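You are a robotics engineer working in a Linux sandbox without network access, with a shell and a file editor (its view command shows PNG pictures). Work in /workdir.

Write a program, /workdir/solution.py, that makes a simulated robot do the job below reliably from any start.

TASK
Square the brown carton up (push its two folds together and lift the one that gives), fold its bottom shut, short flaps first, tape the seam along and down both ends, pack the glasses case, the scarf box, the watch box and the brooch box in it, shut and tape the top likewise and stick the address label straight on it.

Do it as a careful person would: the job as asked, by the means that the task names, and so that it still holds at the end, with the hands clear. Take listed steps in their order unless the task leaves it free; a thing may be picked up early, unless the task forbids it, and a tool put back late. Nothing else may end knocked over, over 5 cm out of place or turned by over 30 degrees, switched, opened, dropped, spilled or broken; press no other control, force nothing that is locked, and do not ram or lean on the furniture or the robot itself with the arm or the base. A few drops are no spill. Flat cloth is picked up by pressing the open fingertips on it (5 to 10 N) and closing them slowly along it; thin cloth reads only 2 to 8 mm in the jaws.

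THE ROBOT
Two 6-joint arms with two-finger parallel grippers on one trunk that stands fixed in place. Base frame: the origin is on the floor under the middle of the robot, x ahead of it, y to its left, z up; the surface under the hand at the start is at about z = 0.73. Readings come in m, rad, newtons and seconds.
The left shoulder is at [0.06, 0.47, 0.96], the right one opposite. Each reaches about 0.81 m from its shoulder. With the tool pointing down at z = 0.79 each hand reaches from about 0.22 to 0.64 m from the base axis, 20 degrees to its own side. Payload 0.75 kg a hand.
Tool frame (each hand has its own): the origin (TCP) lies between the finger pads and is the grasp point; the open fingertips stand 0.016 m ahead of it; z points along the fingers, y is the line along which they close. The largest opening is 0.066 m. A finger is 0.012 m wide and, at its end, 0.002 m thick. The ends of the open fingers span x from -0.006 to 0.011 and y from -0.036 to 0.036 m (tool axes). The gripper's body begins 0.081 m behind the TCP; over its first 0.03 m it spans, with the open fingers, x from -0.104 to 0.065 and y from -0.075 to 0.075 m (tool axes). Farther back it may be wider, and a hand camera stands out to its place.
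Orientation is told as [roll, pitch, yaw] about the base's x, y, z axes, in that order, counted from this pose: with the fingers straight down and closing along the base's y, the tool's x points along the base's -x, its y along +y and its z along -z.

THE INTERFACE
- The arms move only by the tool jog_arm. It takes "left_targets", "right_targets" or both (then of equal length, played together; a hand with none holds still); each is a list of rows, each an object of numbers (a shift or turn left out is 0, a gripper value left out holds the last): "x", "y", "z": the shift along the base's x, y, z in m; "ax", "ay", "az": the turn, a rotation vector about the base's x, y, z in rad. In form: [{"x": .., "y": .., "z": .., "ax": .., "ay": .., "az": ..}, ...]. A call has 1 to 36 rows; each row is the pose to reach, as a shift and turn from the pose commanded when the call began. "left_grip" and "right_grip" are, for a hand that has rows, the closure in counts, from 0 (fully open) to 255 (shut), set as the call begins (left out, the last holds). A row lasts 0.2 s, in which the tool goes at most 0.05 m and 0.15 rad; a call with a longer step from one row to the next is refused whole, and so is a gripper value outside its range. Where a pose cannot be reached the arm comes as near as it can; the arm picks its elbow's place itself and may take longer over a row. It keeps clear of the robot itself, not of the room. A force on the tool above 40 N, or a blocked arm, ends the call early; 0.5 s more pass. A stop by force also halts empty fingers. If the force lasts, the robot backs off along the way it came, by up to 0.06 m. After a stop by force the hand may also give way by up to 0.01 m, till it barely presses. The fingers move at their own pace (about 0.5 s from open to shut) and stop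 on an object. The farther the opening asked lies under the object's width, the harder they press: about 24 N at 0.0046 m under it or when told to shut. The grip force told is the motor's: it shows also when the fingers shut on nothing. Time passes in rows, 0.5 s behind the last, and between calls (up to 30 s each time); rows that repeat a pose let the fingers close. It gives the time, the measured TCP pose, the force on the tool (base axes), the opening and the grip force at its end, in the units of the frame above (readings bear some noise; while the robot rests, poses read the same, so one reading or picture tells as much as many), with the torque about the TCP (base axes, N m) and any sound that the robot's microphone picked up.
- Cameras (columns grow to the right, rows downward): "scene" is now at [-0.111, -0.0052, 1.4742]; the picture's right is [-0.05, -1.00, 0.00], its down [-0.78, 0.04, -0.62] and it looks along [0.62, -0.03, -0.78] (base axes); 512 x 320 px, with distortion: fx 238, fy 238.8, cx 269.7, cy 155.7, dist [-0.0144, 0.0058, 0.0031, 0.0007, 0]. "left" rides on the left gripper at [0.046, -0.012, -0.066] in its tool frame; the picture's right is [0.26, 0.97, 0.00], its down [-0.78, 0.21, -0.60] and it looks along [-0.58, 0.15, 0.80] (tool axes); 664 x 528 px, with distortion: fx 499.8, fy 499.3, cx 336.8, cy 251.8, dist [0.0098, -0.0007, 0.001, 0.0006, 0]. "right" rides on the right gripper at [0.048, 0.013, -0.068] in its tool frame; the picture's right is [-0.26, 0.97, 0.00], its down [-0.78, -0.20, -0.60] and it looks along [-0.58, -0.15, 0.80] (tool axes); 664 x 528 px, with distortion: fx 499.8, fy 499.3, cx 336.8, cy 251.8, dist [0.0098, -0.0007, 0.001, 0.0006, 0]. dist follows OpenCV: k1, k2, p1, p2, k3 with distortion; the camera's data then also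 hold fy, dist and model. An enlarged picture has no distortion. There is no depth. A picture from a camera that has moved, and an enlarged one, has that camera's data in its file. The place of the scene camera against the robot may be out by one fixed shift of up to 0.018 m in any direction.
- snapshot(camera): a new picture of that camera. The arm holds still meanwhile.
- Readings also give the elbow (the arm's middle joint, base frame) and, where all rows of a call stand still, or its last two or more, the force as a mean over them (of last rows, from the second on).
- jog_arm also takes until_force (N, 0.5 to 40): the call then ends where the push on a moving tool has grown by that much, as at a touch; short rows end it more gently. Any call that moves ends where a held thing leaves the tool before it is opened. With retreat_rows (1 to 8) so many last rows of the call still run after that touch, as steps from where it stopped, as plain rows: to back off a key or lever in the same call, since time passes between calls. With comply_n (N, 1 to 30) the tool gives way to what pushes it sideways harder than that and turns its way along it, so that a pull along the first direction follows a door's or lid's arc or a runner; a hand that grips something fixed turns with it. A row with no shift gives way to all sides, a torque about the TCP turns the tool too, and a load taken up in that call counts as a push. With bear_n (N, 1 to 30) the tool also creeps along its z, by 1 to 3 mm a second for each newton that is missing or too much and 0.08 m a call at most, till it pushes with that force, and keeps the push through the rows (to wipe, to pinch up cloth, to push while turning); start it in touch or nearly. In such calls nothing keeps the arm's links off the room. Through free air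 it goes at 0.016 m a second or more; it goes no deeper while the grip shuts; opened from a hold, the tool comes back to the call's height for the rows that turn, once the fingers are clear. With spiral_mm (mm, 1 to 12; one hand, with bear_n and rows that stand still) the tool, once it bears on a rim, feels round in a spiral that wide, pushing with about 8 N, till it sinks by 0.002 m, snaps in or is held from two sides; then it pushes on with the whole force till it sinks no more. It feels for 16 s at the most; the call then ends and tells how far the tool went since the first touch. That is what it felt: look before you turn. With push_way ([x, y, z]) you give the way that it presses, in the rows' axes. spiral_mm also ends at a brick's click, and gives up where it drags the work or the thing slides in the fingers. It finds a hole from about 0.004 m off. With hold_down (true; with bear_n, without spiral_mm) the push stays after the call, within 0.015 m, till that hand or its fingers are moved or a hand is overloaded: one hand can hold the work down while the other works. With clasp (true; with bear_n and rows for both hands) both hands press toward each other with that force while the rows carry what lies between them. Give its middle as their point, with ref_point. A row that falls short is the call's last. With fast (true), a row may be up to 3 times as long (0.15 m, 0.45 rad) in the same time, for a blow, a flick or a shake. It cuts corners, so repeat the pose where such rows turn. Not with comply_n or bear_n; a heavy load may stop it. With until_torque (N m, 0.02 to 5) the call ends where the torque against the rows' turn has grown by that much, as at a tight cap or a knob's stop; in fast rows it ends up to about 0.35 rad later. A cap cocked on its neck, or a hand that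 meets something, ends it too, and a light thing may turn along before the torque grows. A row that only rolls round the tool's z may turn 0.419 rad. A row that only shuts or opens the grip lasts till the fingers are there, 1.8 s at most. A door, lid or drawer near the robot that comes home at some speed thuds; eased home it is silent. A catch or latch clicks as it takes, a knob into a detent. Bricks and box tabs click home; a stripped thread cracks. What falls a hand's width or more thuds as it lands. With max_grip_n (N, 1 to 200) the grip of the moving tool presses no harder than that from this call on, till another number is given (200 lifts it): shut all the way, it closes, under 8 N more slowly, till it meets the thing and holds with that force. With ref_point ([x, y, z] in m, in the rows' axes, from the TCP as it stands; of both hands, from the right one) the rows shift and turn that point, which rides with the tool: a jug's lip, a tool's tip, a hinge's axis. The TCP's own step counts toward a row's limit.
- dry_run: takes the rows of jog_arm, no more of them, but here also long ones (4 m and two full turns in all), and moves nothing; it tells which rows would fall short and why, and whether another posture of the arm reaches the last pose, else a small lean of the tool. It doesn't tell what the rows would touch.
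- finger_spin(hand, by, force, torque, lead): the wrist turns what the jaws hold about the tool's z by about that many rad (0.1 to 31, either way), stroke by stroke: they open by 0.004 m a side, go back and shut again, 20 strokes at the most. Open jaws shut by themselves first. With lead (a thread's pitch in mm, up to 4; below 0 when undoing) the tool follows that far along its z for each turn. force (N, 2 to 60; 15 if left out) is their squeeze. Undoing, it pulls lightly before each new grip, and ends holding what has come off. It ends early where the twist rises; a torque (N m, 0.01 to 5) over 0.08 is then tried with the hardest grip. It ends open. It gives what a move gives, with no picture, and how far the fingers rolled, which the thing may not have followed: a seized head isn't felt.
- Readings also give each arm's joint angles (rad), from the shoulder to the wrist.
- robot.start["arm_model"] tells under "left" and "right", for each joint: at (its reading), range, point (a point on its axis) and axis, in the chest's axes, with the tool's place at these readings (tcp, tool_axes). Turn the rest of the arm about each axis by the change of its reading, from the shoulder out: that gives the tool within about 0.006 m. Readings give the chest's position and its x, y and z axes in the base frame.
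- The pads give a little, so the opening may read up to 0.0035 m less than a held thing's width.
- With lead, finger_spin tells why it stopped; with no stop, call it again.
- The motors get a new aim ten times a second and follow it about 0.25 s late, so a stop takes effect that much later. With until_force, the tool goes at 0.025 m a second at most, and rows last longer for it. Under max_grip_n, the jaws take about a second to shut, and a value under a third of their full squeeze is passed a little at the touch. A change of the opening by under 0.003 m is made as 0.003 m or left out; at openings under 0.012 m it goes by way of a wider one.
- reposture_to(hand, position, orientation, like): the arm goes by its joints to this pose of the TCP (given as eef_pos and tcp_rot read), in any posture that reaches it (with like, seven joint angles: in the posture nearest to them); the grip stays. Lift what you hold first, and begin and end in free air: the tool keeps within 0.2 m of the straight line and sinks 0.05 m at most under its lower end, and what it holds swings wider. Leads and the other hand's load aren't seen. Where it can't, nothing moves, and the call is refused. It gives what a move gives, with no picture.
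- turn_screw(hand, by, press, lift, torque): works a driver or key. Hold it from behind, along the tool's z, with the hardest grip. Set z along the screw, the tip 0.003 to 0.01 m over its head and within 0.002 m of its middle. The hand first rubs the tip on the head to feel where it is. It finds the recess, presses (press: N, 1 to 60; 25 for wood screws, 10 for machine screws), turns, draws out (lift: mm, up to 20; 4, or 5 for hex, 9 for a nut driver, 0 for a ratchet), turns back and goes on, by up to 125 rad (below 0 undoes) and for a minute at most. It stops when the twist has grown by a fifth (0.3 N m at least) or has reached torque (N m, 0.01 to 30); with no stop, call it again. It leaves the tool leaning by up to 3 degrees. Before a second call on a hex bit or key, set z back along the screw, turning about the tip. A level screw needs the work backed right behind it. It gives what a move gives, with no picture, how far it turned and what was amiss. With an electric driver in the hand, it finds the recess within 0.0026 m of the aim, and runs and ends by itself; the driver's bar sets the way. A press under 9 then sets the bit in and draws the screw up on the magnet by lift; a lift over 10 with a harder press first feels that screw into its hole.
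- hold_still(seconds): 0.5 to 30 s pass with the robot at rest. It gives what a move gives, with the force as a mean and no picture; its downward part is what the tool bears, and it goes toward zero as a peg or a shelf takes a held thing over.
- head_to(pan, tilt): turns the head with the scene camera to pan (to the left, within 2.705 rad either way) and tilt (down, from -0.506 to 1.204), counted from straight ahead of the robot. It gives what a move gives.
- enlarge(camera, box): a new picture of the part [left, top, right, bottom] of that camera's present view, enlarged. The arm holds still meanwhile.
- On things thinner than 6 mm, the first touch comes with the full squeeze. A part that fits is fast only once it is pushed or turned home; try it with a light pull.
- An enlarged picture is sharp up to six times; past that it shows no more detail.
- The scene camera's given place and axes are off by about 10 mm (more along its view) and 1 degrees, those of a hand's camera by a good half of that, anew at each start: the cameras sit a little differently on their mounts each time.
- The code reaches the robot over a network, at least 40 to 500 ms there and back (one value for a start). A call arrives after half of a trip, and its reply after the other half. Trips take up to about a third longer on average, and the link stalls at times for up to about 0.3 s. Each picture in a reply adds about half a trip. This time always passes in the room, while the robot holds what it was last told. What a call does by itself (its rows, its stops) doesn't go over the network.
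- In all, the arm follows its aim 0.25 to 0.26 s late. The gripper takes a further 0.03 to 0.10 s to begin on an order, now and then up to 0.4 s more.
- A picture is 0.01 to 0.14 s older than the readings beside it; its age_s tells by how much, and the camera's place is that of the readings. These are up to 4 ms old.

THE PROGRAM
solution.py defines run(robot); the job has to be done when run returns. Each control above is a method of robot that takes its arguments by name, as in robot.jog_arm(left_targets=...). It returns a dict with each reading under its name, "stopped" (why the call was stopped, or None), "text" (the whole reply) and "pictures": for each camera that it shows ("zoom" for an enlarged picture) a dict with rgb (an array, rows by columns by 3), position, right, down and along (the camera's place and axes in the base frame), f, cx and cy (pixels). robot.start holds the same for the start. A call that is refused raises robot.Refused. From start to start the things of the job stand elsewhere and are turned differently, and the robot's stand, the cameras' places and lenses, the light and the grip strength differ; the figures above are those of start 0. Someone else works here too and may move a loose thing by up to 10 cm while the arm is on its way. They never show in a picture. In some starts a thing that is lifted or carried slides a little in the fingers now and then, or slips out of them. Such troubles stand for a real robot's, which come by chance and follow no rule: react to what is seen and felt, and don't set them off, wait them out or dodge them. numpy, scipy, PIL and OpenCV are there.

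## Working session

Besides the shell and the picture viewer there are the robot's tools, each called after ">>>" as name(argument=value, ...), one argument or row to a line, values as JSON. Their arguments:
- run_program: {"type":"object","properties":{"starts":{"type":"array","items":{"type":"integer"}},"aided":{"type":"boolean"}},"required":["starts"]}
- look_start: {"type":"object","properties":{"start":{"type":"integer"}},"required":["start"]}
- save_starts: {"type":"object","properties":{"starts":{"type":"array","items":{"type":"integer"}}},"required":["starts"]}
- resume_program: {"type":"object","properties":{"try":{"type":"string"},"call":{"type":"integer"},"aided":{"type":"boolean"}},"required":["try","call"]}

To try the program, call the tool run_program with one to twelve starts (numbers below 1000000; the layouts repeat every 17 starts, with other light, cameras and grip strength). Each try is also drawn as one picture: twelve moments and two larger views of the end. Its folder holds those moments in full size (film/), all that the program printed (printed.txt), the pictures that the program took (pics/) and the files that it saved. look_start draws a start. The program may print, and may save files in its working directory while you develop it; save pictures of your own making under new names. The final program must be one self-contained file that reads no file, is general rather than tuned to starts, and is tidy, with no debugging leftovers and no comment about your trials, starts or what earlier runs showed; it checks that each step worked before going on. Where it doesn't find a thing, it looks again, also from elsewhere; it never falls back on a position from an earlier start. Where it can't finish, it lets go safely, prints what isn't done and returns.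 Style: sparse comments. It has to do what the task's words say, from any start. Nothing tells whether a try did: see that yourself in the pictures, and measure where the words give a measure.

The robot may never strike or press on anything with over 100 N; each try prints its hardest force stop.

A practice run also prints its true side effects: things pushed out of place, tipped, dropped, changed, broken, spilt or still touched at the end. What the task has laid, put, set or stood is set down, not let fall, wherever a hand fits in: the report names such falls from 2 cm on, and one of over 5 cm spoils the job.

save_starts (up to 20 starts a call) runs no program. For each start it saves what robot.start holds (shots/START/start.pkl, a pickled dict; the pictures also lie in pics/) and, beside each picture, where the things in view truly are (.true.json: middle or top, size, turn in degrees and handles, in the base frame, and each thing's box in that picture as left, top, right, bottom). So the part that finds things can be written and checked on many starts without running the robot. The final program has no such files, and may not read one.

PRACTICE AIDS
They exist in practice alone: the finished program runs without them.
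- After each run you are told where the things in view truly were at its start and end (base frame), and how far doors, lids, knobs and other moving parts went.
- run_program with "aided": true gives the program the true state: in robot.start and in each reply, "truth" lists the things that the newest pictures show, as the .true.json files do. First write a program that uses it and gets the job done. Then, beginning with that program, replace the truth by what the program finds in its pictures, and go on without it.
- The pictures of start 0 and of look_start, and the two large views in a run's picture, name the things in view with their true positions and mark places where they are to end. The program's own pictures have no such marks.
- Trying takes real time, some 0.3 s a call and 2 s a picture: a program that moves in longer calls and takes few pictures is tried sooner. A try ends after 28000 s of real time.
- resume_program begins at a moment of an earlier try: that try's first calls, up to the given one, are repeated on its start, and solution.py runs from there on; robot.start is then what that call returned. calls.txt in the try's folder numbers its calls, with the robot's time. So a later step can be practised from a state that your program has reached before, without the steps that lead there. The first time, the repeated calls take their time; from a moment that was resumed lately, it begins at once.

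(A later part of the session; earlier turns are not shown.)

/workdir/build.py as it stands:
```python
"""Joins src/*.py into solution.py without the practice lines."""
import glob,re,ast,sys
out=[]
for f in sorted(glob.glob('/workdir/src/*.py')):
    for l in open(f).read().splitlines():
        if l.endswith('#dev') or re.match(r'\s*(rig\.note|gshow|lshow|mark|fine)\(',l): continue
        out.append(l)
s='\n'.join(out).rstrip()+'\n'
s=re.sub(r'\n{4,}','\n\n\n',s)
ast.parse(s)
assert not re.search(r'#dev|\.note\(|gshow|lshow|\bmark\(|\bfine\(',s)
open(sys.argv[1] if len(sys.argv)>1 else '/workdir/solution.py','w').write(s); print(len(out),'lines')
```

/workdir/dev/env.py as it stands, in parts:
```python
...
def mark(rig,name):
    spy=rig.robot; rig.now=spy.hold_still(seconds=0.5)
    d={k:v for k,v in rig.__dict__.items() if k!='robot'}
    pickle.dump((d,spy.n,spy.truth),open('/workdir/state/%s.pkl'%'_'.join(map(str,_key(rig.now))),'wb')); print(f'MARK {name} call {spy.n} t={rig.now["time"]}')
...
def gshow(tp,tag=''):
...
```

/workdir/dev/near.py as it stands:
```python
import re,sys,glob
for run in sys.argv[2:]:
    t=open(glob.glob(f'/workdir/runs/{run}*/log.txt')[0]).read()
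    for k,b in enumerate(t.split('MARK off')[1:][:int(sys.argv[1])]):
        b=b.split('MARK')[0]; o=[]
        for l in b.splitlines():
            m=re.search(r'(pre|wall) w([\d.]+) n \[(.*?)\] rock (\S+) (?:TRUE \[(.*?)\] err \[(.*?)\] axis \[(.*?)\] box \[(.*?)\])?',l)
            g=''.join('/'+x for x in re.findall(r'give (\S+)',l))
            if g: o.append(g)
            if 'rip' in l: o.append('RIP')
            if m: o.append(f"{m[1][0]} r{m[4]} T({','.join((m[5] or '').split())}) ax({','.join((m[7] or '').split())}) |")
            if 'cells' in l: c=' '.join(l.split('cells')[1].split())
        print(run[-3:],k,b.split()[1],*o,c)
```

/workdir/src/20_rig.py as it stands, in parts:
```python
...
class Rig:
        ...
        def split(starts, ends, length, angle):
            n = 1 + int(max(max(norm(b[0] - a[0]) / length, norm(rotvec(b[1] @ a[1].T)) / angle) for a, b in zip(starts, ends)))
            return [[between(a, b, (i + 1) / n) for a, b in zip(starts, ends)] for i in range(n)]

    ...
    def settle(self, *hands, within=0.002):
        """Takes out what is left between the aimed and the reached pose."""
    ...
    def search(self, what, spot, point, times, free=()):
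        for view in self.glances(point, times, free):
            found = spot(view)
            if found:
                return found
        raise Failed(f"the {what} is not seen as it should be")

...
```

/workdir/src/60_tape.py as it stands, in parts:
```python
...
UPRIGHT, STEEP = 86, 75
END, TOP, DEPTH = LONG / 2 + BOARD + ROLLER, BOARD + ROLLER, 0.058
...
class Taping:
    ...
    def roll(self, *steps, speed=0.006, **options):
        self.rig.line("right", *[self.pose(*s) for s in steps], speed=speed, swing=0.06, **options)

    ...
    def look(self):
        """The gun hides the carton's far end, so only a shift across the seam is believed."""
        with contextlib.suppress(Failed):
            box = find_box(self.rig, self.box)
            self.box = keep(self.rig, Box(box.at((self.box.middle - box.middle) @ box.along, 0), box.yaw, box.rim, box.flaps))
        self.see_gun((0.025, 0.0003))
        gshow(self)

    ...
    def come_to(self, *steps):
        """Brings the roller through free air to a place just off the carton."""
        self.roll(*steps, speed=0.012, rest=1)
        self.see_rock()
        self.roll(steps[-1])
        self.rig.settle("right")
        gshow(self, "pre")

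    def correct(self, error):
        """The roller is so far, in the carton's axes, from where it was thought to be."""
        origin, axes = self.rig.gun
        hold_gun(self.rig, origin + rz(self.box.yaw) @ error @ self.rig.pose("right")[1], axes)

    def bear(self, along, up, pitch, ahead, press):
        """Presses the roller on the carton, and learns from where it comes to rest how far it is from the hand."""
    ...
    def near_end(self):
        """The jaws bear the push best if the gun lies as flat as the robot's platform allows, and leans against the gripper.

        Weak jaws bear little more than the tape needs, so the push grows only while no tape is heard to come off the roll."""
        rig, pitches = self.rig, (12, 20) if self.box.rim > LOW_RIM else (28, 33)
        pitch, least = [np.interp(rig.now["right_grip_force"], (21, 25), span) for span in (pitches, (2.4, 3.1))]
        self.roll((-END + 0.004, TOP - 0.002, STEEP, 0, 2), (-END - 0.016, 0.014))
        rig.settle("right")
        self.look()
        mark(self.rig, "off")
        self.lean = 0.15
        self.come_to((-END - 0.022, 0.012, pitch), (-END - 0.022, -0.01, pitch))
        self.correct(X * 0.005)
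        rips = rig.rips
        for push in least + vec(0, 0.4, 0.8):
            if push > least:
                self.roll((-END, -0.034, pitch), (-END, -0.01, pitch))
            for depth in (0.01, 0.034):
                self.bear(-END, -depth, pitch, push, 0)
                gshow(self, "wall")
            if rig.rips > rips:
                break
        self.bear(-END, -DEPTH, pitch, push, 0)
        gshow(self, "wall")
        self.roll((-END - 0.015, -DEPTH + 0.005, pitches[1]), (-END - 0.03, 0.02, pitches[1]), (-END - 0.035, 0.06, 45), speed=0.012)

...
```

>>> resume_program(
  try="134_start107",
  call=250,
  aided=true,
)

```text
start 107: the program ran to its end; ended at 460 s after 31 calls; force stops 0; side effects: carton back bottom is still touched; tape gun is still touched; picture: runs/137_start107/film.png
truly, at the start (base frame, m): brown carton middle [0.487, -0.145, 0.732], turned -90.0 degrees; glasses case middle [0.453, 0.105, 0.748], turned -89.0 degrees; brown carton inside top [0.442, -0.145, 0.818], turned -90.0 degrees; scarf box middle [0.537, 0.105, 0.745], turned -92.0 degrees; watch box middle [0.367, 0.055, 0.75], turned -88.0 degrees; brooch box middle [0.369, 0.221, 0.744], turned -39.0 degrees; address label middle [0.65, 0.115, 0.805], turned -90.0 degrees; brown carton left bottom flap middle [0.397, -0.11, 0.739], turned to 0.0 degrees (shut 90.0, open 0.0); brown carton front bottom flap middle [0.393, -0.145, 0.732], turned to 0.0 degrees (shut 90.0, open 0.0); brown carton left wall middle [0.487, -0.11, 0.739], turned to 2.0 degrees (shut 90.0, open 0.0); brown carton back bottom flap middle [0.393, -0.315, 0.742], turned to 0.0 degrees (shut 90.0, open 0.0); brown carton back wall middle [0.487, -0.315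, 0.742], turned to 178.0 degrees (shut 90.0, open 0.0); brown carton left top flap middle [0.577, -0.11, 0.739], turned to 0.0 degrees (shut 90.0, open 0.0); brown carton front top flap middle [0.581, -0.145, 0.732], turned to 0.0 degrees (shut 90.0, open 0.0); phone bridge middle [0.567, 0.295, 0.747], turned -90.0 degrees; light bar middle [0.567, 0.359, 0.752], turned 0.0 degrees
truly, at the end (base frame, m): brown carton middle [0.382, -0.246, 0.866], turned -25.0 degrees; glasses case middle [0.453, 0.105, 0.748], turned -89.0 degrees; brown carton inside top [0.419, -0.167, 0.911], turned -25.0 degrees; scarf box middle [0.537, 0.105, 0.745], turned -92.0 degrees; watch box middle [0.367, 0.055, 0.75], turned -88.0 degrees; brooch box middle [0.369, 0.221, 0.744], turned -39.0 degrees; address label middle [0.65, 0.115, 0.805], turned -90.0 degrees; brown carton back bottom flap middle [0.441, -0.13, 0.917], turned to 90.3 degrees (shut 90.0, open 0.0); brown carton back wall middle [0.46, -0.091, 0.866], turned to 91.7 degrees (shut 90.0, open 0.0); red tape gun middle [0.185, -0.064, 0.965], turned -27.0 degrees; brown carton left bottom flap middle [0.349, -0.136, 0.913], turned to 90.3 degrees (shut 90.0, open 0.0); brown carton right bottom flap middle [0.492, -0.201, 0.913], turned to 90.4 degrees (shut 90.0, open 0.0); brown carton front bottom flap middle [0.4, -0.207, 0.917], turned to 90.1 degrees (shut 90.0, open 0.0); brown carton left wall middle [0.311, -0.116, 0.866], turned to 88.3 degrees (shut 90.0, open 0.0); brown carton back top flap middle [0.46, -0.091, 0.773], turned to 0.3 degrees (shut 90.0, open 0.0); brown carton left top flap middle [0.311, -0.116, 0.777], turned to 0.0 degrees (shut 90.0, open 0.0)
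truly, parts that move: brown carton left bottom flap turns from 90 (shut) to 0 (open) degrees: 0 at the start, 0 to 148.1 on the way, 90.3 at the end; brown carton front bottom flap turns from 90 (shut) to 0 (open) degrees: 0 at the start, -1.6 to 90.3 on the way, 90.1 at the end; brown carton left wall turns from 90 (shut) to 0 (open) degrees: 2 at the start, 2 to 135 on the way, 88.3 at the end; brown carton back bottom flap turns from 90 (shut) to 0 (open) degrees: 0 at the start, -1.7 to 90.3 on the way, 90.3 at the end; brown carton back wall turns from 90 (shut) to 0 (open) degrees: 178 at the start, 45 to 178 on the way, 91.7 at the end; brown carton left top flap turns from 90 (shut) to 0 (open) degrees: 0 at the start, 0 to 0 on the way, 0 at the end; brown carton front top flap turns from 90 (shut) to 0 (open) degrees: 0 at the start, 0 to 5.3 on the way, 2 at the end; brown carton back top flap turns from 90 (shut) to 0 (open) degrees: 0 at the start, -2.7 to 1.3 on the way, 0.3 at the end
```

>>> resume_program(
  try="134_start97",
  call=718,
  aided=true,
)

```text
start 97: the program ran to its end; ended at 1213 s after 34 calls; force stops 0; side effects: carton back top is still touched; tape gun is still touched; picture: runs/138_start97/film.png
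truly, at the start (base frame, m): brown carton middle [0.526, -0.181, 0.732], turned -92.0 degrees; glasses case middle [0.4, 0.048, 0.748], turned -96.0 degrees; brown carton inside top [0.481, -0.18, 0.818], turned -92.0 degrees; scarf box middle [0.484, 0.027, 0.745], turned -84.0 degrees; watch box middle [0.38, 0.186, 0.75], turned -165.0 degrees; brooch box middle [0.299, 0.089, 0.744], turned -105.0 degrees; address label middle [0.593, 0.072, 0.805], turned -73.0 degrees; brown carton front bottom flap middle [0.432, -0.178, 0.732], turned to 0.0 degrees (shut 90.0, open 0.0); brown carton left bottom flap middle [0.437, -0.143, 0.739], turned to 0.0 degrees (shut 90.0, open 0.0); brown carton back bottom flap middle [0.426, -0.348, 0.742], turned to 0.0 degrees (shut 90.0, open 0.0); brown carton left wall middle [0.527, -0.146, 0.739], turned to 2.0 degrees (shut 90.0, open 0.0); brown carton back wall middle [0.519, -0.351, 0.742], turned to 178.0 degrees (shut 90.0, open 0.0); brown carton left top flap middle [0.617, -0.149, 0.739], turned to 0.0 degrees (shut 90.0, open 0.0); brown carton front top flap middle [0.619, -0.185, 0.732], turned to 0.0 degrees (shut 90.0, open 0.0); brown carton back top flap middle [0.613, -0.354, 0.742], turned to 0.0 degrees (shut 90.0, open 0.0); phone bridge middle [0.517, 0.245, 0.747], turned -90.0 degrees
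truly, at the end (base frame, m): brown carton middle [0.387, -0.242, 0.782], turned 152.0 degrees; glasses case middle [0.407, -0.115, 0.755], turned -25.0 degrees; scarf box middle [0.371, -0.181, 0.752], turned 153.0 degrees; watch box middle [0.471, -0.233, 0.757], turned 153.0 degrees; brooch box middle [0.512, -0.174, 0.751], turned -119.0 degrees; address label middle [0.593, 0.072, 0.805], turned -73.0 degrees; brown carton back top flap middle [0.443, -0.124, 0.833], turned to 90.3 degrees (shut 90.0, open 0.0); brown carton back wall middle [0.463, -0.086, 0.782], turned to 92.1 degrees (shut 90.0, open 0.0); red tape gun middle [0.23, -0.069, 0.916], turned -37.0 degrees; brown carton right top flap middle [0.356, -0.126, 0.829], turned to 90.0 degrees (shut 90.0, open 0.0); brown carton left top flap middle [0.494, -0.202, 0.829], turned to 90.0 degrees (shut 90.0, open 0.0); brown carton front top flap middle [0.407, -0.204, 0.833], turned to 90.1 degrees (shut 90.0, open 0.0); brown carton right wall middle [0.317, -0.107, 0.782], turned to 87.9 degrees (shut 90.0, open 0.0); brown carton left bottom flap middle [0.494, -0.202, 0.735], turned to 89.7 degrees (shut 90.0, open 0.0); brown carton front bottom flap middle [0.407, -0.204, 0.732], turned to 90.0 degrees (shut 90.0, open 0.0); brown carton left wall middle [0.533, -0.221, 0.782], turned to 87.9 degrees (shut 90.0, open 0.0)
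truly, parts that move: brown carton front bottom flap turns from 90 (shut) to 0 (open) degrees: 0 at the start, -2.3 to 90.3 on the way, 90 at the end; brown carton left bottom flap turns from 90 (shut) to 0 (open) degrees: 0 at the start, 0 to 148.2 on the way, 89.7 at the end; brown carton back bottom flap turns from 90 (shut) to 0 (open) degrees: 0 at the start, -3.3 to 90.3 on the way, 90 at the end; brown carton left wall turns from 90 (shut) to 0 (open) degrees: 2 at the start, 2 to 135 on the way, 87.9 at the end; brown carton back wall turns from 90 (shut) to 0 (open) degrees: 178 at the start, 45 to 178 on the way, 92.1 at the end; brown carton left top flap turns from 90 (shut) to 0 (open) degrees: 0 at the start, 0 to 126.2 on the way, 90 at the end; brown carton front top flap turns from 90 (shut) to 0 (open) degrees: 0 at the start, -82.7 to 90.3 on the way, 90.1 at the end; brown carton back top flap turns from 90 (shut) to 0 (open) degrees: 0 at the start, -82.4 to 90.3 on the way, 90.3 at the end
```

```bash
cd /workdir; for r in 136 137 138; do python dev/near.py 3 ${r}_ | cut -c1-900; done; python dev/near.py 6 134_start97 | cut -c1-700
```

```text
36_ 0 8/0.15/0/g19.6 p r-1.4 T(-154,4,-5) ax(5,7) | /-1.4/-4.5/0.4 w r-2.6 T(-136,-4,-15) ax(-0,2) | /-1.5 w r-2.3 T(-135,-5,-34) ax(-1,2) | RIP /-0.1 w r-2.4 T(-136,-6,-15) ax(-2,1) | RIP /-5.0/-4.6/3.2/0.9 w r-1.1 T(-137,-21,-43) ax(-10,-2) | /-0.8 w r-1.2 T(-138,-22,-22) ax(-11,-2) | /-4.4/4.1/0.5 w r-1.6 T(-138,-21,-46) ax(-10,-2) | 
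37_ 0 4/0.15/0/g20.4 p r-1.6 T(-148,-2,-8) ax(3,5) | RIP /4.9/-0.2 w r-1.7 T(-137,-6,-9) ax(2,4) | /-0.0 w r-2.0 T(-137,-6,-31) ax(2,4) | /-0.1 w r-1.5 T(-137,-5,-8) ax(2,3) | RIP /-3.0/0.3 w r-0.7 T(-136,-13,-38) ax(-1,2) | RIP /-0.8 w r-0.5 T(-137,-10,-14) ax(-1,1) | RIP /-0.2 w r-0.6 T(-136,-12,-37) ax(-1,1) | 
38_ 0 8/0.15/0/g25.6 p r-0.9 T(-153,4,-7) ax(4,6) | /-0.8 w r-2.2 T(-135,2,-6) ax(3,5) | RIP /-2.5/-0.1 w r-1.8 T(-134,2,-31) ax(2,4) | RIP /-0.8 w r-1.8 T(-136,-1,-9) ax(1,4) | RIP /-0.5 w r-1.9 T(-136,0,-32) ax(1,3) | RIP /-1.2 w r-1.8 T(-137,1,-10) ax(-1,2) | RIP /-5.0/-2.7/-0.2 w r1.6 T(-137,-19,-42) ax(-9,0) | 
t97 0 278 p r-2.8 T(-149,4,-11) ax(-1,4) | /3.9 RIP /-0.3 w r-5.3 T(-137,2,-14) ax(-3,1) | RIP /0.1 w r-5.2 T(-136,2,-35) ax(-3,-0) | RIP /-0.2 w r-5.2 T(-136,4,-59) ax(-2,-0) | [0.86 0.76 0.76]
t97 1 718 p r-0.9 T(-152,3,-7) ax(-4,6) | /-0.9 w r-2.0 T(-137,3,-6) ax(-4,5) | RIP /-3.4/-1.4 w r-0.8 T(-138,-3,-34) ax(-9,3) | /-5.0/-5.0/-0.8 w r2.5 T(-139,-21,-65) ax(-18,1) | [0.38 0.27 0.24]
```

```bash
cd /workdir && cat > dev/ripstat.py <<'E'
import re,sys,glob
for f in sorted(glob.glob(f'/workdir/runs/{sys.argv[1]}_*/log.txt')):
    t=open(f).read()
    for b in t.split('MARK off')[1:]:
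        b=b.split('MARK')[0]; o='';r=False;on=False;c=''
        for l in b.splitlines():
            if 'rip' in l and '>>' in l: r=True
            m=re.search(r'(pre|wall) w([\d.]+) n \[(.*?)\] rock (\S+) (?:TRUE \[(.*?)\] err \[(.*?)\] axis \[(.*?)\])?',l)
            if m:
                o+=('R' if r else '-')+(f"{float(m[5].split()[2]):.0f}/{float(m[7].split()[0]):.0f} " if m[5] else ' '); r=False
            if 'cells' in l: c=' '.join(l.split('cells')[1].split())
        print(f.split('/')[3][-3:],b.split()[1],o,'R' if r else '',c)
E
python dev/ripstat.py 134; grep -n "rips" src/20_rig.py; grep -h "rip" runs/134_start107/log.txt | grep '>>' | sed 's/.*>>//' | sort | uniq -c
```

```text
100 269 --10/-1 --12/-2 R-35/-2 R-57/-2   [1.05 0.89 0.88]
100 736 --6/0 R-6/-4 R-32/-16 --56/-16   [1. 1. 1. 1. 1. 1. 1. 1. 1. 1.]
100 902 --8/0 R-5/-1 R-28/-1 R-53/-2   [0.93 0.73 0.38]
101 254 --8/-1 --6/-1 R-33/-1 --56/-1   [0.9 0.78 0.03]
101 320 --17/0 --17/-1 --44/-1 R-21/-1 R-43/-2 --67/-2   [0.92 0.74 0.71]
101 719 --8/-3 --6/-4 --44/-16 --21/-17 --44/-16 --21/-17 --45/-18 --67/-18   [0.03 0.05 0.26]
101 820 --14/-2 --12/-3 --36/-3 R-27/-15 --50/-16 --75/-16   [0.6 0.52 0.26]
102 262 --15/-2 R-15/-2 R-39/-2 --62/-2   [0.78 0.43 0.39]
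102 663 --9/-1 --9/-2 --32/-2 R-10/-5 --42/-15 --65/-16   [0.33 0.05 0.25]
102 752 --16/1 --16/0 R-38/-1 --65/-2   [0.29 0.23 0.24]
103 257 --6/-0 R-9/-2 R-32/-2 R-56/-2   [0.75 0.61 0.59]
104 249 --13/-1 R-10/-2 R-33/-2 --57/-3   [0.77 0.69 0.04]
104 317 --17/-2 R-15/-2 R-37/-3 --63/-2   [0.77 0.71 0.71]
104 728 --11/-2 --9/-4 R-33/-4 R-57/-4   [0.74 0.64 0.56]
105 240 --12/-0 R-14/-2 R-37/-1 --60/-2   [0.97 0.88 0.83]
105 569 --20/-5 R-24/-6 R-43/-6 --67/-6   [0.58 0.79 0.81]
105 1170 --10/-2 R-12/-4 R-32/-5 R-58/-5   [0.91 0.82 0.67]
106 256 --15/0 R-16/-3 R-38/-3 --61/-3   [0.72 0.67 0.69]
106 690 --8/-0 R-8/-4 R-32/-4 R-56/-4   [0.3 0.24 0.27]
107 250 --11/-1 R-11/-2 --32/-2 --56/-2   [0.88 0.03 0.02]
107 365 --5/1 R-11/-0 R-32/-1 --56/-1   [0.88 0.8 0.04]
107 434 --12/1 --13/0 R-36/-1 --62/-1   [0.9 0.79 0.79]
107 870 --7/-2 --18/-17 --42/-18 --20/-18 --43/-18 --20/-18 --44/-19 --67/-19   [0.04 0.04 0.35]
107 967 --14/-3 --14/-3 --38/-4 R-27/-17 --49/-17 --75/-17   [0.76 0.67 0.37]
t96 249 --9/-2 R-9/-4 R-32/-3 R-55/-4   [0.84 0.79 0.76]
t96 658 --8/-2 R-13/-9 R-36/-9 R-59/-9   [0.92 0.65 0.63]
t97 278 --11/-1 R-14/-3 R-35/-3 R-59/-2   [0.86 0.76 0.76]
t97 718 --7/-4 --6/-4 R-34/-9 --65/-18   [0.38 0.27 0.24]
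t98 280 --10/-1 R-9/-2 R-31/-1 R-56/-1   [0.81 0.78 0.71]
t98 688 --12/-2 R-9/-4 R-32/-4 R-56/-4   [0.62 0.64 0.57]
t99 269 --11/-2 --12/-2 --32/-2 R-11/-2 --32/-3 --59/-3   [0.8 0.69 0.03]
t99 354 --14/0 --16/-1 --38/-2 R-17/-1 R-38/-1 --62/-2   [0.79 0.69 0.61]
t99 805 --6/-6 --6/-6 --40/-19 --15/-20 --37/-20 --14/-20 --36/-20 --62/-20   [0.04 0.04 0.22]
t99 904 --13/-6 --12/-8 --47/-20 --22/-20 --43/-21 --23/-21 --44/-22 --68/-22   [0.04 0.04 0.26]
t99 1002 --15/-6 --15/-8 --46/-19 --22/-19 --44/-19 --22/-19 --44/-20 --70/-20   [0.03 0.06 0.24]
t99 1097 --12/-7   [1. 1. 1. 1. 1. 1. 1. 1. 1. 1.]
t99 1239 --8/-4 --5/-6 --41/-17 --15/-18 --39/-19 --14/-19 --38/-20 --63/-20   [0.03 0.07 0.24]
t99 1333 --13/-6 R-11/-8 --43/-20 --68/-20   [0.32 0.03 0.23]
t99 1414 --11/-6 --13/-8 --46/-20 --22/-21 --43/-21 --23/-21 --43/-22 --66/-23   [0.32 0.05 0.25]
t99 1516 --2/-4 R-16/-17 --40/-18 R-66/-18   [0.29 0.25 0.21]
65:        self.rise, self.edge, self.contrast, self.rips, self.gun, self.home = np.zeros(3), 0.2, 0.05, 0, None, None
99:    def follow(self, ways, speed=0.03, swing=0.12, rest=0, grips=None, **options):
120:        for h, opening in (grips or {}).items():
130:            self.rips += sum(line.count("rip") for line in self.now["text"].splitlines() if line.startswith("heard"))
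146:        self.follow({hand: poses}, grips=None if grip is None else {hand: grip}, **options)
210:    def travel(self, goals, pace=1.0, grips=None):
213:            self.take_routes(goals, pace, grips)
217:            self.take_routes(goals, pace, grips)
219:    def take_routes(self, goals, pace, grips):
243:                        grips={h: g for h, g in (grips or {}).items() if h in group})
     29  heard: rip
      3  heard: rip, rip
      2  heard: snap, rip
```

```bash
cd /workdir && python - <<'E'
p='src/60_tape.py'; s=open(p).read()
old=s[s.index('        """The jaws bear the push best'):s.index('        self.roll((-END - 0.015, -DEPTH + 0.005')]
new='''        """The jaws bear the push best if the gun lies as flat as the robot's platform allows, and leans and turns against the gripper.

        Weak jaws bear little more than the tape needs, so the push grows only while no tape is heard to come off the roll."""
        rig, high = self.rig, self.box.rim > LOW_RIM
        pitches = (12, 20) if high else (28, 33)
        pitch, push = [np.interp(rig.now["right_grip_force"], (21, 25), span) for span in (pitches, (2.4, 3.1))]
        self.roll((-END + 0.004, TOP - 0.002, STEEP, 0, 2), (-END - 0.016, 0.014))
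        rig.settle("right")
        self.look()
        mark(self.rig, "off")
        self.lean, self.skew = 0.15, rad(5 if high else 9)
        stops, most = (0.01, 0.034, DEPTH), push + 0.7
        self.come_to((-END - 0.022, 0.012, pitch), (-END - 0.022, -stops[0], pitch))
        self.correct(X * 0.005)
        self.bear(-END, -stops[0], pitch, push, 0)
        gshow(self, "wall")
        for here, there in zip(stops, stops[1:]):
            rips = rig.rips
            self.bear(-END, -there, pitch, push, 0)
            gshow(self, "wall")
            while rig.rips == rips and push < most:
                push += 0.4
                self.roll((-END, -there, pitch), (-END, -here, pitch))
                for depth in (here, there):
                    self.bear(-END, -depth, pitch, push, 0)
                    gshow(self, "wall")
'''
open(p,'w').write(s.replace(old,new))
E
python build.py && cp solution.py dev/solution_139.py && rm -rf src_139 && cp -r src src_139 && python -m pyflakes solution.py 2>&1 | head
```

```text
2486 lines
python3.13: No module named pyflakes
```

>>> run_program(
  starts=[108,109,110,111,112,113,114,115,116,117,118,119],
)

```text
start 108: the program ran to its end; ended at 1427 s after 738 calls; force stops 0; side effects: none; picture: runs/139_start108/film.png
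truly, at the start (base frame, m): brown carton middle [0.487, -0.145, 0.732], turned -90.0 degrees; glasses case middle [0.453, 0.105, 0.748], turned -89.0 degrees; brown carton inside top [0.442, -0.145, 0.818], turned -90.0 degrees; scarf box middle [0.554, 0.086, 0.745], turned -89.0 degrees; watch box middle [0.367, 0.055, 0.75], turned -88.0 degrees; brooch box middle [0.336, 0.226, 0.744], turned 38.0 degrees; address label middle [0.65, 0.115, 0.805], turned -90.0 degrees; brown carton front bottom flap middle [0.393, -0.145, 0.732], turned to 0.0 degrees (shut 90.0, open 0.0); brown carton left bottom flap middle [0.397, -0.11, 0.739], turned to 0.0 degrees (shut 90.0, open 0.0); brown carton back bottom flap middle [0.393, -0.315, 0.742], turned to 0.0 degrees (shut 90.0, open 0.0); brown carton left wall middle [0.487, -0.11, 0.739], turned to 2.0 degrees (shut 90.0, open 0.0); brown carton back wall middle [0.487, -0.315, 0.742], turned to 178.0 degrees (shut 90.0, open 0.0); brown carton left top flap middle [0.577, -0.11, 0.739], turned to 0.0 degrees (shut 90.0, open 0.0); brown carton front top flap middle [0.581, -0.145, 0.732], turned to 0.0 degrees (shut 90.0, open 0.0); brown carton back top flap middle [0.581, -0.315, 0.742], turned to 0.0 degrees (shut 90.0, open 0.0)
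truly, at the end (base frame, m): brown carton middle [0.379, -0.242, 0.782], turned 154.0 degrees; brown carton inside top [0.418, -0.164, 0.738], turned 154.0 degrees; scarf box middle [0.365, -0.182, 0.752], turned 154.0 degrees; address label middle [0.44, -0.125, 0.835], turned -115.0 degrees; battery pack middle [0.392, 0.49, 0.753], turned -86.0 degrees; purple turntable middle [0.382, 0.655, 0.739], turned -90.0 degrees; red tape gun middle [0.52, -0.57, 0.759], turned 10.0 degrees; side rail middle [0.567, 0.512, 0.747], turned -90.0 degrees; side rail middle [0.567, 0.462, 0.747], turned -90.0 degrees; light bar middle [0.567, 0.411, 0.752], turned 0.0 degrees; bar rest middle [0.567, 0.4, 0.736], turned -90.0 degrees; light bar middle [0.567, 0.359, 0.752], turned 0.0 degrees; phone bridge middle [0.567, 0.295, 0.747], turned -90.0 degrees; orange t-shirt middle [0.59, -0.809, 0.76], its own corners (two of the hem, then the upper outer ends) [[0.603, -0.843, 0.737], [0.607, -0.816, 0.731], [0.675, -0.751, 0.731], [0.489, -0.837, 0.731]], the middle of its top edge [0.572, -0.765, 0.732], 21% lying open
truly, parts that move: brown carton front bottom flap turns from 90 (shut) to 0 (open) degrees: 0 at the start, -1.5 to 90.4 on the way, 90 at the end; brown carton left bottom flap turns from 90 (shut) to 0 (open) degrees: 0 at the start, 0 to 147.4 on the way, 89.7 at the end; brown carton back bottom flap turns from 90 (shut) to 0 (open) degrees: 0 at the start, -1.4 to 90.4 on the way, 90 at the end; brown carton left wall turns from 90 (shut) to 0 (open) degrees: 2 at the start, 2 to 135 on the way, 88.2 at the end; brown carton back wall turns from 90 (shut) to 0 (open) degrees: 178 at the start, 45 to 178 on the way, 91.8 at the end; brown carton left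 top flap turns from 90 (shut) to 0 (open) degrees: 0 at the start, -1.4 to 126.2 on the way, 90 at the end; brown carton front top flap turns from 90 (shut) to 0 (open) degrees: 0 at the start, -85.7 to 90.3 on the way, 90 at the end; brown carton back top flap turns from 90 (shut) to 0 (open) degrees: 0 at the start, -83.5 to 90.3 on the way, 90.3 at the end
The carton is packed, taped and labelled.

start 109: the program ran to its end; ended at 1257 s after 665 calls; force stops 0; side effects: none; picture: runs/139_start109/film.png
truly, at the start (base frame, m): glasses case middle [0.357, 0.092, 0.748], turned -89.0 degrees; brown carton inside top [0.258, -0.192, 0.818], turned -76.0 degrees; scarf box middle [0.433, 0.111, 0.745], turned -85.0 degrees; watch box middle [0.274, 0.158, 0.75], turned 4.0 degrees; brooch box middle [0.34, 0.301, 0.744], turned -82.0 degrees; address label middle [0.531, 0.078, 0.805], turned -76.0 degrees; brown carton left wall middle [0.293, -0.148, 0.739], turned to 2.0 degrees (shut 90.0, open 0.0); brown carton front top flap middle [0.392, -0.159, 0.732], turned to 0.0 degrees (shut 90.0, open 0.0); brown carton left top flap middle [0.38, -0.126, 0.739], turned to 0.0 degrees (shut 90.0, open 0.0); brown carton back wall middle [0.342, -0.347, 0.742], turned to 178.0 degrees (shut 90.0, open 0.0); brown carton back top flap middle [0.433, -0.324, 0.742], turned to 0.0 degrees (shut 90.0, open 0.0); brown carton left bottom flap middle [0.205, -0.169, 0.739], turned to 0.0 degrees (shut 90.0, open 0.0); brown carton back bottom flap middle [0.251, -0.369, 0.742], turned to 0.0 degrees (shut 90.0, open 0.0); label feeder middle [0.556, 0.084, 0.767], turned -76.0 degrees; phone bridge middle [0.467, 0.295, 0.747], turned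 -90.0 degrees; red tape gun middle [0.418, -0.519, 0.759], turned 20.0 degrees
truly, at the end (base frame, m): brown carton middle [0.389, -0.243, 0.782], turned 156.0 degrees; brown carton inside top [0.424, -0.164, 0.738], turned 156.0 degrees; scarf box middle [0.368, -0.182, 0.752], turned 158.0 degrees; address label middle [0.441, -0.125, 0.835], turned -112.0 degrees; battery pack middle [0.292, 0.49, 0.753], turned -86.0 degrees; side rail middle [0.467, 0.512, 0.747], turned -90.0 degrees; side rail middle [0.467, 0.462, 0.747], turned -90.0 degrees; purple turntable middle [0.282, 0.655, 0.739], turned -90.0 degrees; light bar middle [0.467, 0.411, 0.752], turned 0.0 degrees; red tape gun middle [0.424, -0.523, 0.759], turned 17.0 degrees; bar rest middle [0.467, 0.4, 0.736], turned -90.0 degrees; light bar middle [0.467, 0.359, 0.752], turned 0.0 degrees; orange t-shirt middle [0.49, -0.809, 0.76], its own corners (two of the hem, then the upper outer ends) [[0.503, -0.843, 0.737], [0.507, -0.816, 0.731], [0.575, -0.751, 0.731], [0.389, -0.837, 0.731]], the middle of its top edge [0.472, -0.765, 0.732], 21% lying open; phone bridge middle [0.467, 0.295, 0.747], turned -90.0 degrees
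truly, parts that move: brown carton left wall turns from 90 (shut) to 0 (open) degrees: 2 at the start, 2 to 135 on the way, 87.9 at the end; brown carton front top flap turns from 90 (shut) to 0 (open) degrees: 0 at the start, -81.1 to 90.3 on the way, 90.1 at the end; brown carton left top flap turns from 90 (shut) to 0 (open) degrees: 0 at the start, 0 to 125.2 on the way, 90 at the end; brown carton back wall turns from 90 (shut) to 0 (open) degrees: 178 at the start, 45 to 178 on the way, 92.1 at the end; brown carton back top flap turns from 90 (shut) to 0 (open) degrees: 0 at the start, -81.8 to 90.3 on the way, 90.2 at the end; brown carton left bottom flap turns from 90 (shut) to 0 (open) degrees: 0 at the start, 0 to 148 on the way, 89.7 at the end; brown carton back bottom flap turns from 90 (shut) to 0 (open) degrees: 0 at the start, -1.5 to 90.3 on the way, 90 at the end; brown carton front bottom flap turns from 90 (shut) to 0 (open) degrees: 0 at the start, -1.5 to 90.3 on the way, 90 at the end
The carton is packed, taped and labelled.

start 110: the program ran to its end; ended at 1218 s after 652 calls; force stops 0; side effects: none; picture: runs/139_start110/film.png
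truly, at the start (base frame, m): brown carton middle [0.487, -0.145, 0.732], turned -90.0 degrees; glasses case middle [0.451, 0.083, 0.748], turned 80.0 degrees; brown carton inside top [0.442, -0.145, 0.818], turned -90.0 degrees; scarf box middle [0.565, 0.132, 0.745], turned 87.0 degrees; watch box middle [0.367, 0.055, 0.75], turned -88.0 degrees; brooch box middle [0.34, 0.246, 0.744], turned -116.0 degrees; address label middle [0.65, 0.115, 0.805], turned -90.0 degrees; brown carton left bottom flap middle [0.397, -0.11, 0.739], turned to 0.0 degrees (shut 90.0, open 0.0); brown carton front bottom flap middle [0.393, -0.145, 0.732], turned to 0.0 degrees (shut 90.0, open 0.0); brown carton back bottom flap middle [0.393, -0.315, 0.742], turned to 0.0 degrees (shut 90.0, open 0.0); brown carton left wall middle [0.487, -0.11, 0.739], turned to 2.0 degrees (shut 90.0, open 0.0); brown carton back wall middle [0.487, -0.315, 0.742], turned to 178.0 degrees (shut 90.0, open 0.0); phone bridge middle [0.567, 0.295, 0.747], turned -90.0 degrees; brown carton left top flap middle [0.577, -0.11, 0.739], turned to 0.0 degrees (shut 90.0, open 0.0); brown carton front top flap middle [0.581, -0.145, 0.732], turned to 0.0 degrees (shut 90.0, open 0.0); light bar middle [0.567, 0.359, 0.752], turned 0.0 degrees
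truly, at the end (base frame, m): brown carton middle [0.387, -0.227, 0.782], turned 152.0 degrees; brown carton inside top [0.428, -0.15, 0.738], turned 152.0 degrees; scarf box middle [0.37, -0.164, 0.752], turned 153.0 degrees; address label middle [0.446, -0.112, 0.835], turned -118.0 degrees; battery pack middle [0.392, 0.49, 0.753], turned -86.0 degrees; purple turntable middle [0.382, 0.655, 0.739], turned -90.0 degrees; red tape gun middle [0.512, -0.565, 0.759], turned 9.0 degrees; side rail middle [0.567, 0.512, 0.747], turned -90.0 degrees; side rail middle [0.567, 0.462, 0.747], turned -90.0 degrees; light bar middle [0.567, 0.411, 0.752], turned 0.0 degrees; bar rest middle [0.567, 0.4, 0.736], turned -90.0 degrees; light bar middle [0.567, 0.359, 0.752], turned 0.0 degrees; orange t-shirt middle [0.59, -0.809, 0.76], its own corners (two of the hem, then the upper outer ends) [[0.603, -0.843, 0.737], [0.607, -0.816, 0.731], [0.675, -0.751, 0.731], [0.489, -0.837, 0.731]], the middle of its top edge [0.572, -0.765, 0.732], 21% lying open; phone bridge middle [0.567, 0.295, 0.747], turned -90.0 degrees
truly, parts that move: brown carton left bottom flap turns from 90 (shut) to 0 (open) degrees: 0 at the start, 0 to 147.8 on the way, 89.7 at the end; brown carton front bottom flap turns from 90 (shut) to 0 (open) degrees: 0 at the start, -1.5 to 90.3 on the way, 90 at the end; brown carton back bottom flap turns from 90 (shut) to 0 (open) degrees: 0 at the start, -1.4 to 90.3 on the way, 90 at the end; brown carton left wall turns from 90 (shut) to 0 (open) degrees: 2 at the start, 2 to 135 on the way, 87.9 at the end; brown carton back wall turns from 90 (shut) to 0 (open) degrees: 178 at the start, 45 to 178 on the way, 92.1 at the end; brown carton left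 top flap turns from 90 (shut) to 0 (open) degrees: 0 at the start, -1.2 to 124.6 on the way, 90 at the end; brown carton front top flap turns from 90 (shut) to 0 (open) degrees: 0 at the start, -83 to 90.3 on the way, 90 at the end; brown carton right bottom flap turns from 90 (shut) to 0 (open) degrees: -0 at the start, -0 to 148 on the way, 89.7 at the end
The carton is packed, taped and labelled.

start 111: the program ran to its end; ended at 602 s after 333 calls; force stops 4, the hardest at 51 N; side effects: none; picture: runs/139_start111/film.png
truly, at the start (base frame, m): brown carton middle [0.421, -0.106, 0.732], turned -63.0 degrees; glasses case middle [0.422, 0.194, 0.748], turned -94.0 degrees; brown carton inside top [0.381, -0.126, 0.818], turned -63.0 degrees; scarf box middle [0.526, 0.178, 0.745], turned 94.0 degrees; watch box middle [0.317, 0.079, 0.75], turned 25.0 degrees; brooch box middle [0.319, 0.221, 0.744], turned -66.0 degrees; address label middle [0.616, 0.109, 0.805], turned -83.0 degrees; brown carton left bottom flap middle [0.325, -0.115, 0.739], turned to 0.0 degrees (shut 90.0, open 0.0); brown carton front bottom flap middle [0.338, -0.148, 0.732], turned to 0.0 degrees (shut 90.0, open 0.0); brown carton left wall middle [0.405, -0.074, 0.739], turned to 2.0 degrees (shut 90.0, open 0.0); brown carton left top flap middle [0.486, -0.034, 0.739], turned to 0.0 degrees (shut 90.0, open 0.0); brown carton back bottom flap middle [0.414, -0.3, 0.742], turned to 0.0 degrees (shut 90.0, open 0.0); brown carton back wall middle [0.498, -0.257, 0.742], turned to 178.0 degrees (shut 90.0, open 0.0); brown carton front top flap middle [0.505, -0.063, 0.732], turned to 0.0 degrees (shut 90.0, open 0.0); phone bridge middle [0.517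, 0.345, 0.747], turned -90.0 degrees; label feeder middle [0.642, 0.112, 0.767], turned -83.0 degrees
truly, at the end (base frame, m): brown carton middle [0.431, -0.312, 0.866], turned -3.0 degrees; glasses case middle [0.422, 0.194, 0.748], turned -94.0 degrees; brown carton inside top [0.435, -0.225, 0.911], turned -3.0 degrees; scarf box middle [0.526, 0.178, 0.745], turned 94.0 degrees; watch box middle [0.317, 0.079, 0.75], turned 25.0 degrees; brooch box middle [0.319, 0.221, 0.744], turned -66.0 degrees; address label middle [0.616, 0.109, 0.805], turned -83.0 degrees; battery pack middle [0.342, 0.54, 0.753], turned -86.0 degrees; side rail middle [0.517, 0.512, 0.747], turned -90.0 degrees; light bar middle [0.517, 0.461, 0.752], turned 0.0 degrees; side rail middle [0.517, 0.562, 0.747], turned -90.0 degrees; light bar middle [0.517, 0.409, 0.752], turned 0.0 degrees; bar rest middle [0.517, 0.45, 0.736], turned -90.0 degrees; purple turntable middle [0.332, 0.705, 0.739], turned -90.0 degrees; orange t-shirt middle [0.54, -0.759, 0.76], its own corners (two of the hem, then the upper outer ends) [[0.553, -0.793, 0.737], [0.557, -0.766, 0.731], [0.625, -0.701, 0.731], [0.439, -0.787, 0.731]], the middle of its top edge [0.522, -0.715, 0.732], 21% lying open; phone bridge middle [0.517, 0.345, 0.747], turned -90.0 degrees
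truly, parts that move: brown carton left bottom flap turns from 90 (shut) to 0 (open) degrees: 0 at the start, 0 to 147.5 on the way, 89.9 at the end; brown carton front bottom flap turns from 90 (shut) to 0 (open) degrees: 0 at the start, -1.5 to 90.3 on the way, 90 at the end; brown carton left wall turns from 90 (shut) to 0 (open) degrees: 2 at the start, 2 to 135 on the way, 88.1 at the end; brown carton left top flap turns from 90 (shut) to 0 (open) degrees: 0 at the start, -1.4 to 0 on the way, -1.4 at the end; brown carton back bottom flap turns from 90 (shut) to 0 (open) degrees: 0 at the start, -1.5 to 90.3 on the way, 90.2 at the end; brown carton back wall turns from 90 (shut) to 0 (open) degrees: 178 at the start, 45 to 178 on the way, 91.9 at the end; brown carton front top flap turns from 90 (shut) to 0 (open) degrees: 0 at the start, -0.6 to 13.3 on the way, 4.5 at the end; brown carton back top flap turns from 90 (shut) to 0 (open) degrees: 0 at the start, -2.1 to 5.5 on the way, 0.3 at the end
Trouble: stopped in row 4 (left hand): the force on the tool passed its limit at 40 N (the readings are from after the stop); the commanded pose is now the measured one
Trouble: stopped in row 15 (right hand): the force on the tool passed its limit at 44 N (the readings are from after the stop); the commanded pose is now the measured one
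Trouble: stopped in row 14 (right hand): the force on the tool passed its limit at 51 N (the readings are from after the stop); the commanded pose is now the measured one
Trouble: stopped in row 14 (right hand): the force on the tool passed its limit at 48 N (the readings are from after the stop); the commanded pose is now the measured one
Not done: spread the top's long flaps; pack the four things; turn it for taping; fold the top's short flaps; shut and tape the top; stick the label on

start 112: the program ran to its end; ended at 1228 s after 666 calls; force stops 0; side effects: none; picture: runs/139_start112/film.png
truly, at the start (base frame, m): brown carton middle [0.474, -0.123, 0.732], turned -88.0 degrees; glasses case middle [0.405, 0.118, 0.748], turned -89.0 degrees; brown carton inside top [0.43, -0.125, 0.818], turned -88.0 degrees; scarf box middle [0.506, 0.125, 0.745], turned -87.0 degrees; watch box middle [0.312, 0.147, 0.75], turned -97.0 degrees; brooch box middle [0.47, 0.269, 0.744], turned 126.0 degrees; address label middle [0.632, 0.178, 0.805], turned -73.0 degrees; brown carton left bottom flap middle [0.383, -0.091, 0.739], turned to 0.0 degrees (shut 90.0, open 0.0); brown carton front bottom flap middle [0.381, -0.126, 0.732], turned to 0.0 degrees (shut 90.0, open 0.0); brown carton left wall middle [0.473, -0.088, 0.739], turned to 2.0 degrees (shut 90.0, open 0.0); brown carton back bottom flap middle [0.386, -0.296, 0.742], turned to 0.0 degrees (shut 90.0, open 0.0); brown carton back wall middle [0.48, -0.293, 0.742], turned to 178.0 degrees (shut 90.0, open 0.0); brown carton left top flap middle [0.563, -0.085, 0.739], turned to 0.0 degrees (shut 90.0, open 0.0); brown carton front top flap middle [0.568, -0.12, 0.732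], turned to 0.0 degrees (shut 90.0, open 0.0); phone bridge middle [0.517, 0.345, 0.747], turned -90.0 degrees; brown carton back top flap middle [0.574, -0.29, 0.742], turned to 0.0 degrees (shut 90.0, open 0.0)
truly, at the end (base frame, m): brown carton middle [0.391, -0.248, 0.782], turned 156.0 degrees; brooch box middle [0.517, -0.168, 0.751], turned -26.0 degrees; address label middle [0.448, -0.125, 0.835], turned -110.0 degrees; battery pack middle [0.342, 0.54, 0.753], turned -86.0 degrees; side rail middle [0.517, 0.512, 0.747], turned -90.0 degrees; light bar middle [0.517, 0.461, 0.752], turned 0.0 degrees; side rail middle [0.517, 0.562, 0.747], turned -90.0 degrees; purple turntable middle [0.332, 0.705, 0.739], turned -90.0 degrees; light bar middle [0.517, 0.409, 0.752], turned 0.0 degrees; bar rest middle [0.517, 0.45, 0.736], turned -90.0 degrees; red tape gun middle [0.484, -0.504, 0.759], turned 13.0 degrees; orange t-shirt middle [0.54, -0.759, 0.76], its own corners (two of the hem, then the upper outer ends) [[0.553, -0.793, 0.737], [0.557, -0.766, 0.731], [0.625, -0.701, 0.731], [0.439, -0.787, 0.731]], the middle of its top edge [0.522, -0.715, 0.732], 21% lying open; phone bridge middle [0.517, 0.345, 0.747], turned -90.0 degrees
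truly, parts that move: brown carton left bottom flap turns from 90 (shut) to 0 (open) degrees: 0 at the start, 0 to 146.1 on the way, 89.7 at the end; brown carton front bottom flap turns from 90 (shut) to 0 (open) degrees: 0 at the start, -0.8 to 90.3 on the way, 90 at the end; brown carton left wall turns from 90 (shut) to 0 (open) degrees: 2 at the start, 2 to 134.9 on the way, 88 at the end; brown carton back bottom flap turns from 90 (shut) to 0 (open) degrees: 0 at the start, -1.1 to 90.3 on the way, 90 at the end; brown carton back wall turns from 90 (shut) to 0 (open) degrees: 178 at the start, 45.1 to 178 on the way, 92 at the end; brown carton left top flap turns from 90 (shut) to 0 (open) degrees: 0 at the start, 0 to 126.2 on the way, 90 at the end; brown carton front top flap turns from 90 (shut) to 0 (open) degrees: 0 at the start, -84.8 to 90.3 on the way, 90 at the end; brown carton back top flap turns from 90 (shut) to 0 (open) degrees: 0 at the start, -84.6 to 90.3 on the way, 90.3 at the end
The carton is packed, taped and labelled.

start 113: the program ran to its end; ended at 1321 s after 629 calls; force stops 0; side effects: none; picture: runs/139_start113/film.png
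truly, at the start (base frame, m): brown carton middle [0.487, -0.145, 0.732], turned -90.0 degrees; glasses case middle [0.448, 0.16, 0.748], turned 99.0 degrees; brown carton inside top [0.442, -0.145, 0.818], turned -90.0 degrees; scarf box middle [0.549, 0.12, 0.745], turned -71.0 degrees; watch box middle [0.34, 0.099, 0.75], turned -162.0 degrees; brooch box middle [0.35, 0.181, 0.744], turned 118.0 degrees; address label middle [0.65, 0.115, 0.805], turned -90.0 degrees; brown carton left bottom flap middle [0.397, -0.11, 0.739], turned to 0.0 degrees (shut 90.0, open 0.0); brown carton front bottom flap middle [0.393, -0.145, 0.732], turned to 0.0 degrees (shut 90.0, open 0.0); brown carton back bottom flap middle [0.393, -0.315, 0.742], turned to 0.0 degrees (shut 90.0, open 0.0); brown carton left wall middle [0.487, -0.11, 0.739], turned to 2.0 degrees (shut 90.0, open 0.0); brown carton back wall middle [0.487, -0.315, 0.742], turned to 178.0 degrees (shut 90.0, open 0.0); phone bridge middle [0.567, 0.295, 0.747], turned -90.0 degrees; brown carton left top flap middle [0.577, -0.11, 0.739], turned to 0.0 degrees (shut 90.0, open 0.0); label feeder middle [0.676, 0.115, 0.767], turned -90.0 degrees; brown carton front top flap middle [0.581, -0.145, 0.732], turned to 0.0 degrees (shut 90.0, open 0.0)
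truly, at the end (base frame, m): brown carton middle [0.399, -0.236, 0.782], turned 159.0 degrees; scarf box middle [0.38, -0.174, 0.752], turned 160.0 degrees; address label middle [0.45, -0.114, 0.835], turned -111.0 degrees; battery pack middle [0.392, 0.49, 0.753], turned -86.0 degrees; purple turntable middle [0.382, 0.655, 0.739], turned -90.0 degrees; red tape gun middle [0.511, -0.56, 0.759], turned 10.0 degrees; side rail middle [0.567, 0.512, 0.747], turned -90.0 degrees; side rail middle [0.567, 0.462, 0.747], turned -90.0 degrees; light bar middle [0.567, 0.411, 0.752], turned 0.0 degrees; bar rest middle [0.567, 0.4, 0.736], turned -90.0 degrees; light bar middle [0.567, 0.359, 0.752], turned 0.0 degrees; orange t-shirt middle [0.59, -0.809, 0.76], its own corners (two of the hem, then the upper outer ends) [[0.603, -0.843, 0.737], [0.607, -0.816, 0.731], [0.675, -0.751, 0.731], [0.489, -0.837, 0.731]], the middle of its top edge [0.572, -0.765, 0.732], 21% lying open; phone bridge middle [0.567, 0.295, 0.747], turned -90.0 degrees
truly, parts that move: brown carton left bottom flap turns from 90 (shut) to 0 (open) degrees: 0 at the start, 0 to 147.1 on the way, 89.7 at the end; brown carton front bottom flap turns from 90 (shut) to 0 (open) degrees: 0 at the start, -5.9 to 90.3 on the way, 90 at the end; brown carton back bottom flap turns from 90 (shut) to 0 (open) degrees: 0 at the start, -6.7 to 90.3 on the way, 90 at the end; brown carton left wall turns from 90 (shut) to 0 (open) degrees: 2 at the start, 2 to 135 on the way, 88.7 at the end; brown carton back wall turns from 90 (shut) to 0 (open) degrees: 178 at the start, 45 to 178 on the way, 91.3 at the end; brown carton left top flap turns from 90 (shut) to 0 (open) degrees: 0 at the start, -1.5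 to 126.2 on the way, 90 at the end; brown carton front top flap turns from 90 (shut) to 0 (open) degrees: 0 at the start, -82.7 to 90.3 on the way, 90 at the end; brown carton right bottom flap turns from 90 (shut) to 0 (open) degrees: -0 at the start, -0 to 147.3 on the way, 89.8 at the end
The carton is packed, taped and labelled.

start 114: the program ran to its end; ended at 1233 s after 625 calls; force stops 0; side effects: none; picture: runs/139_start114/film.png
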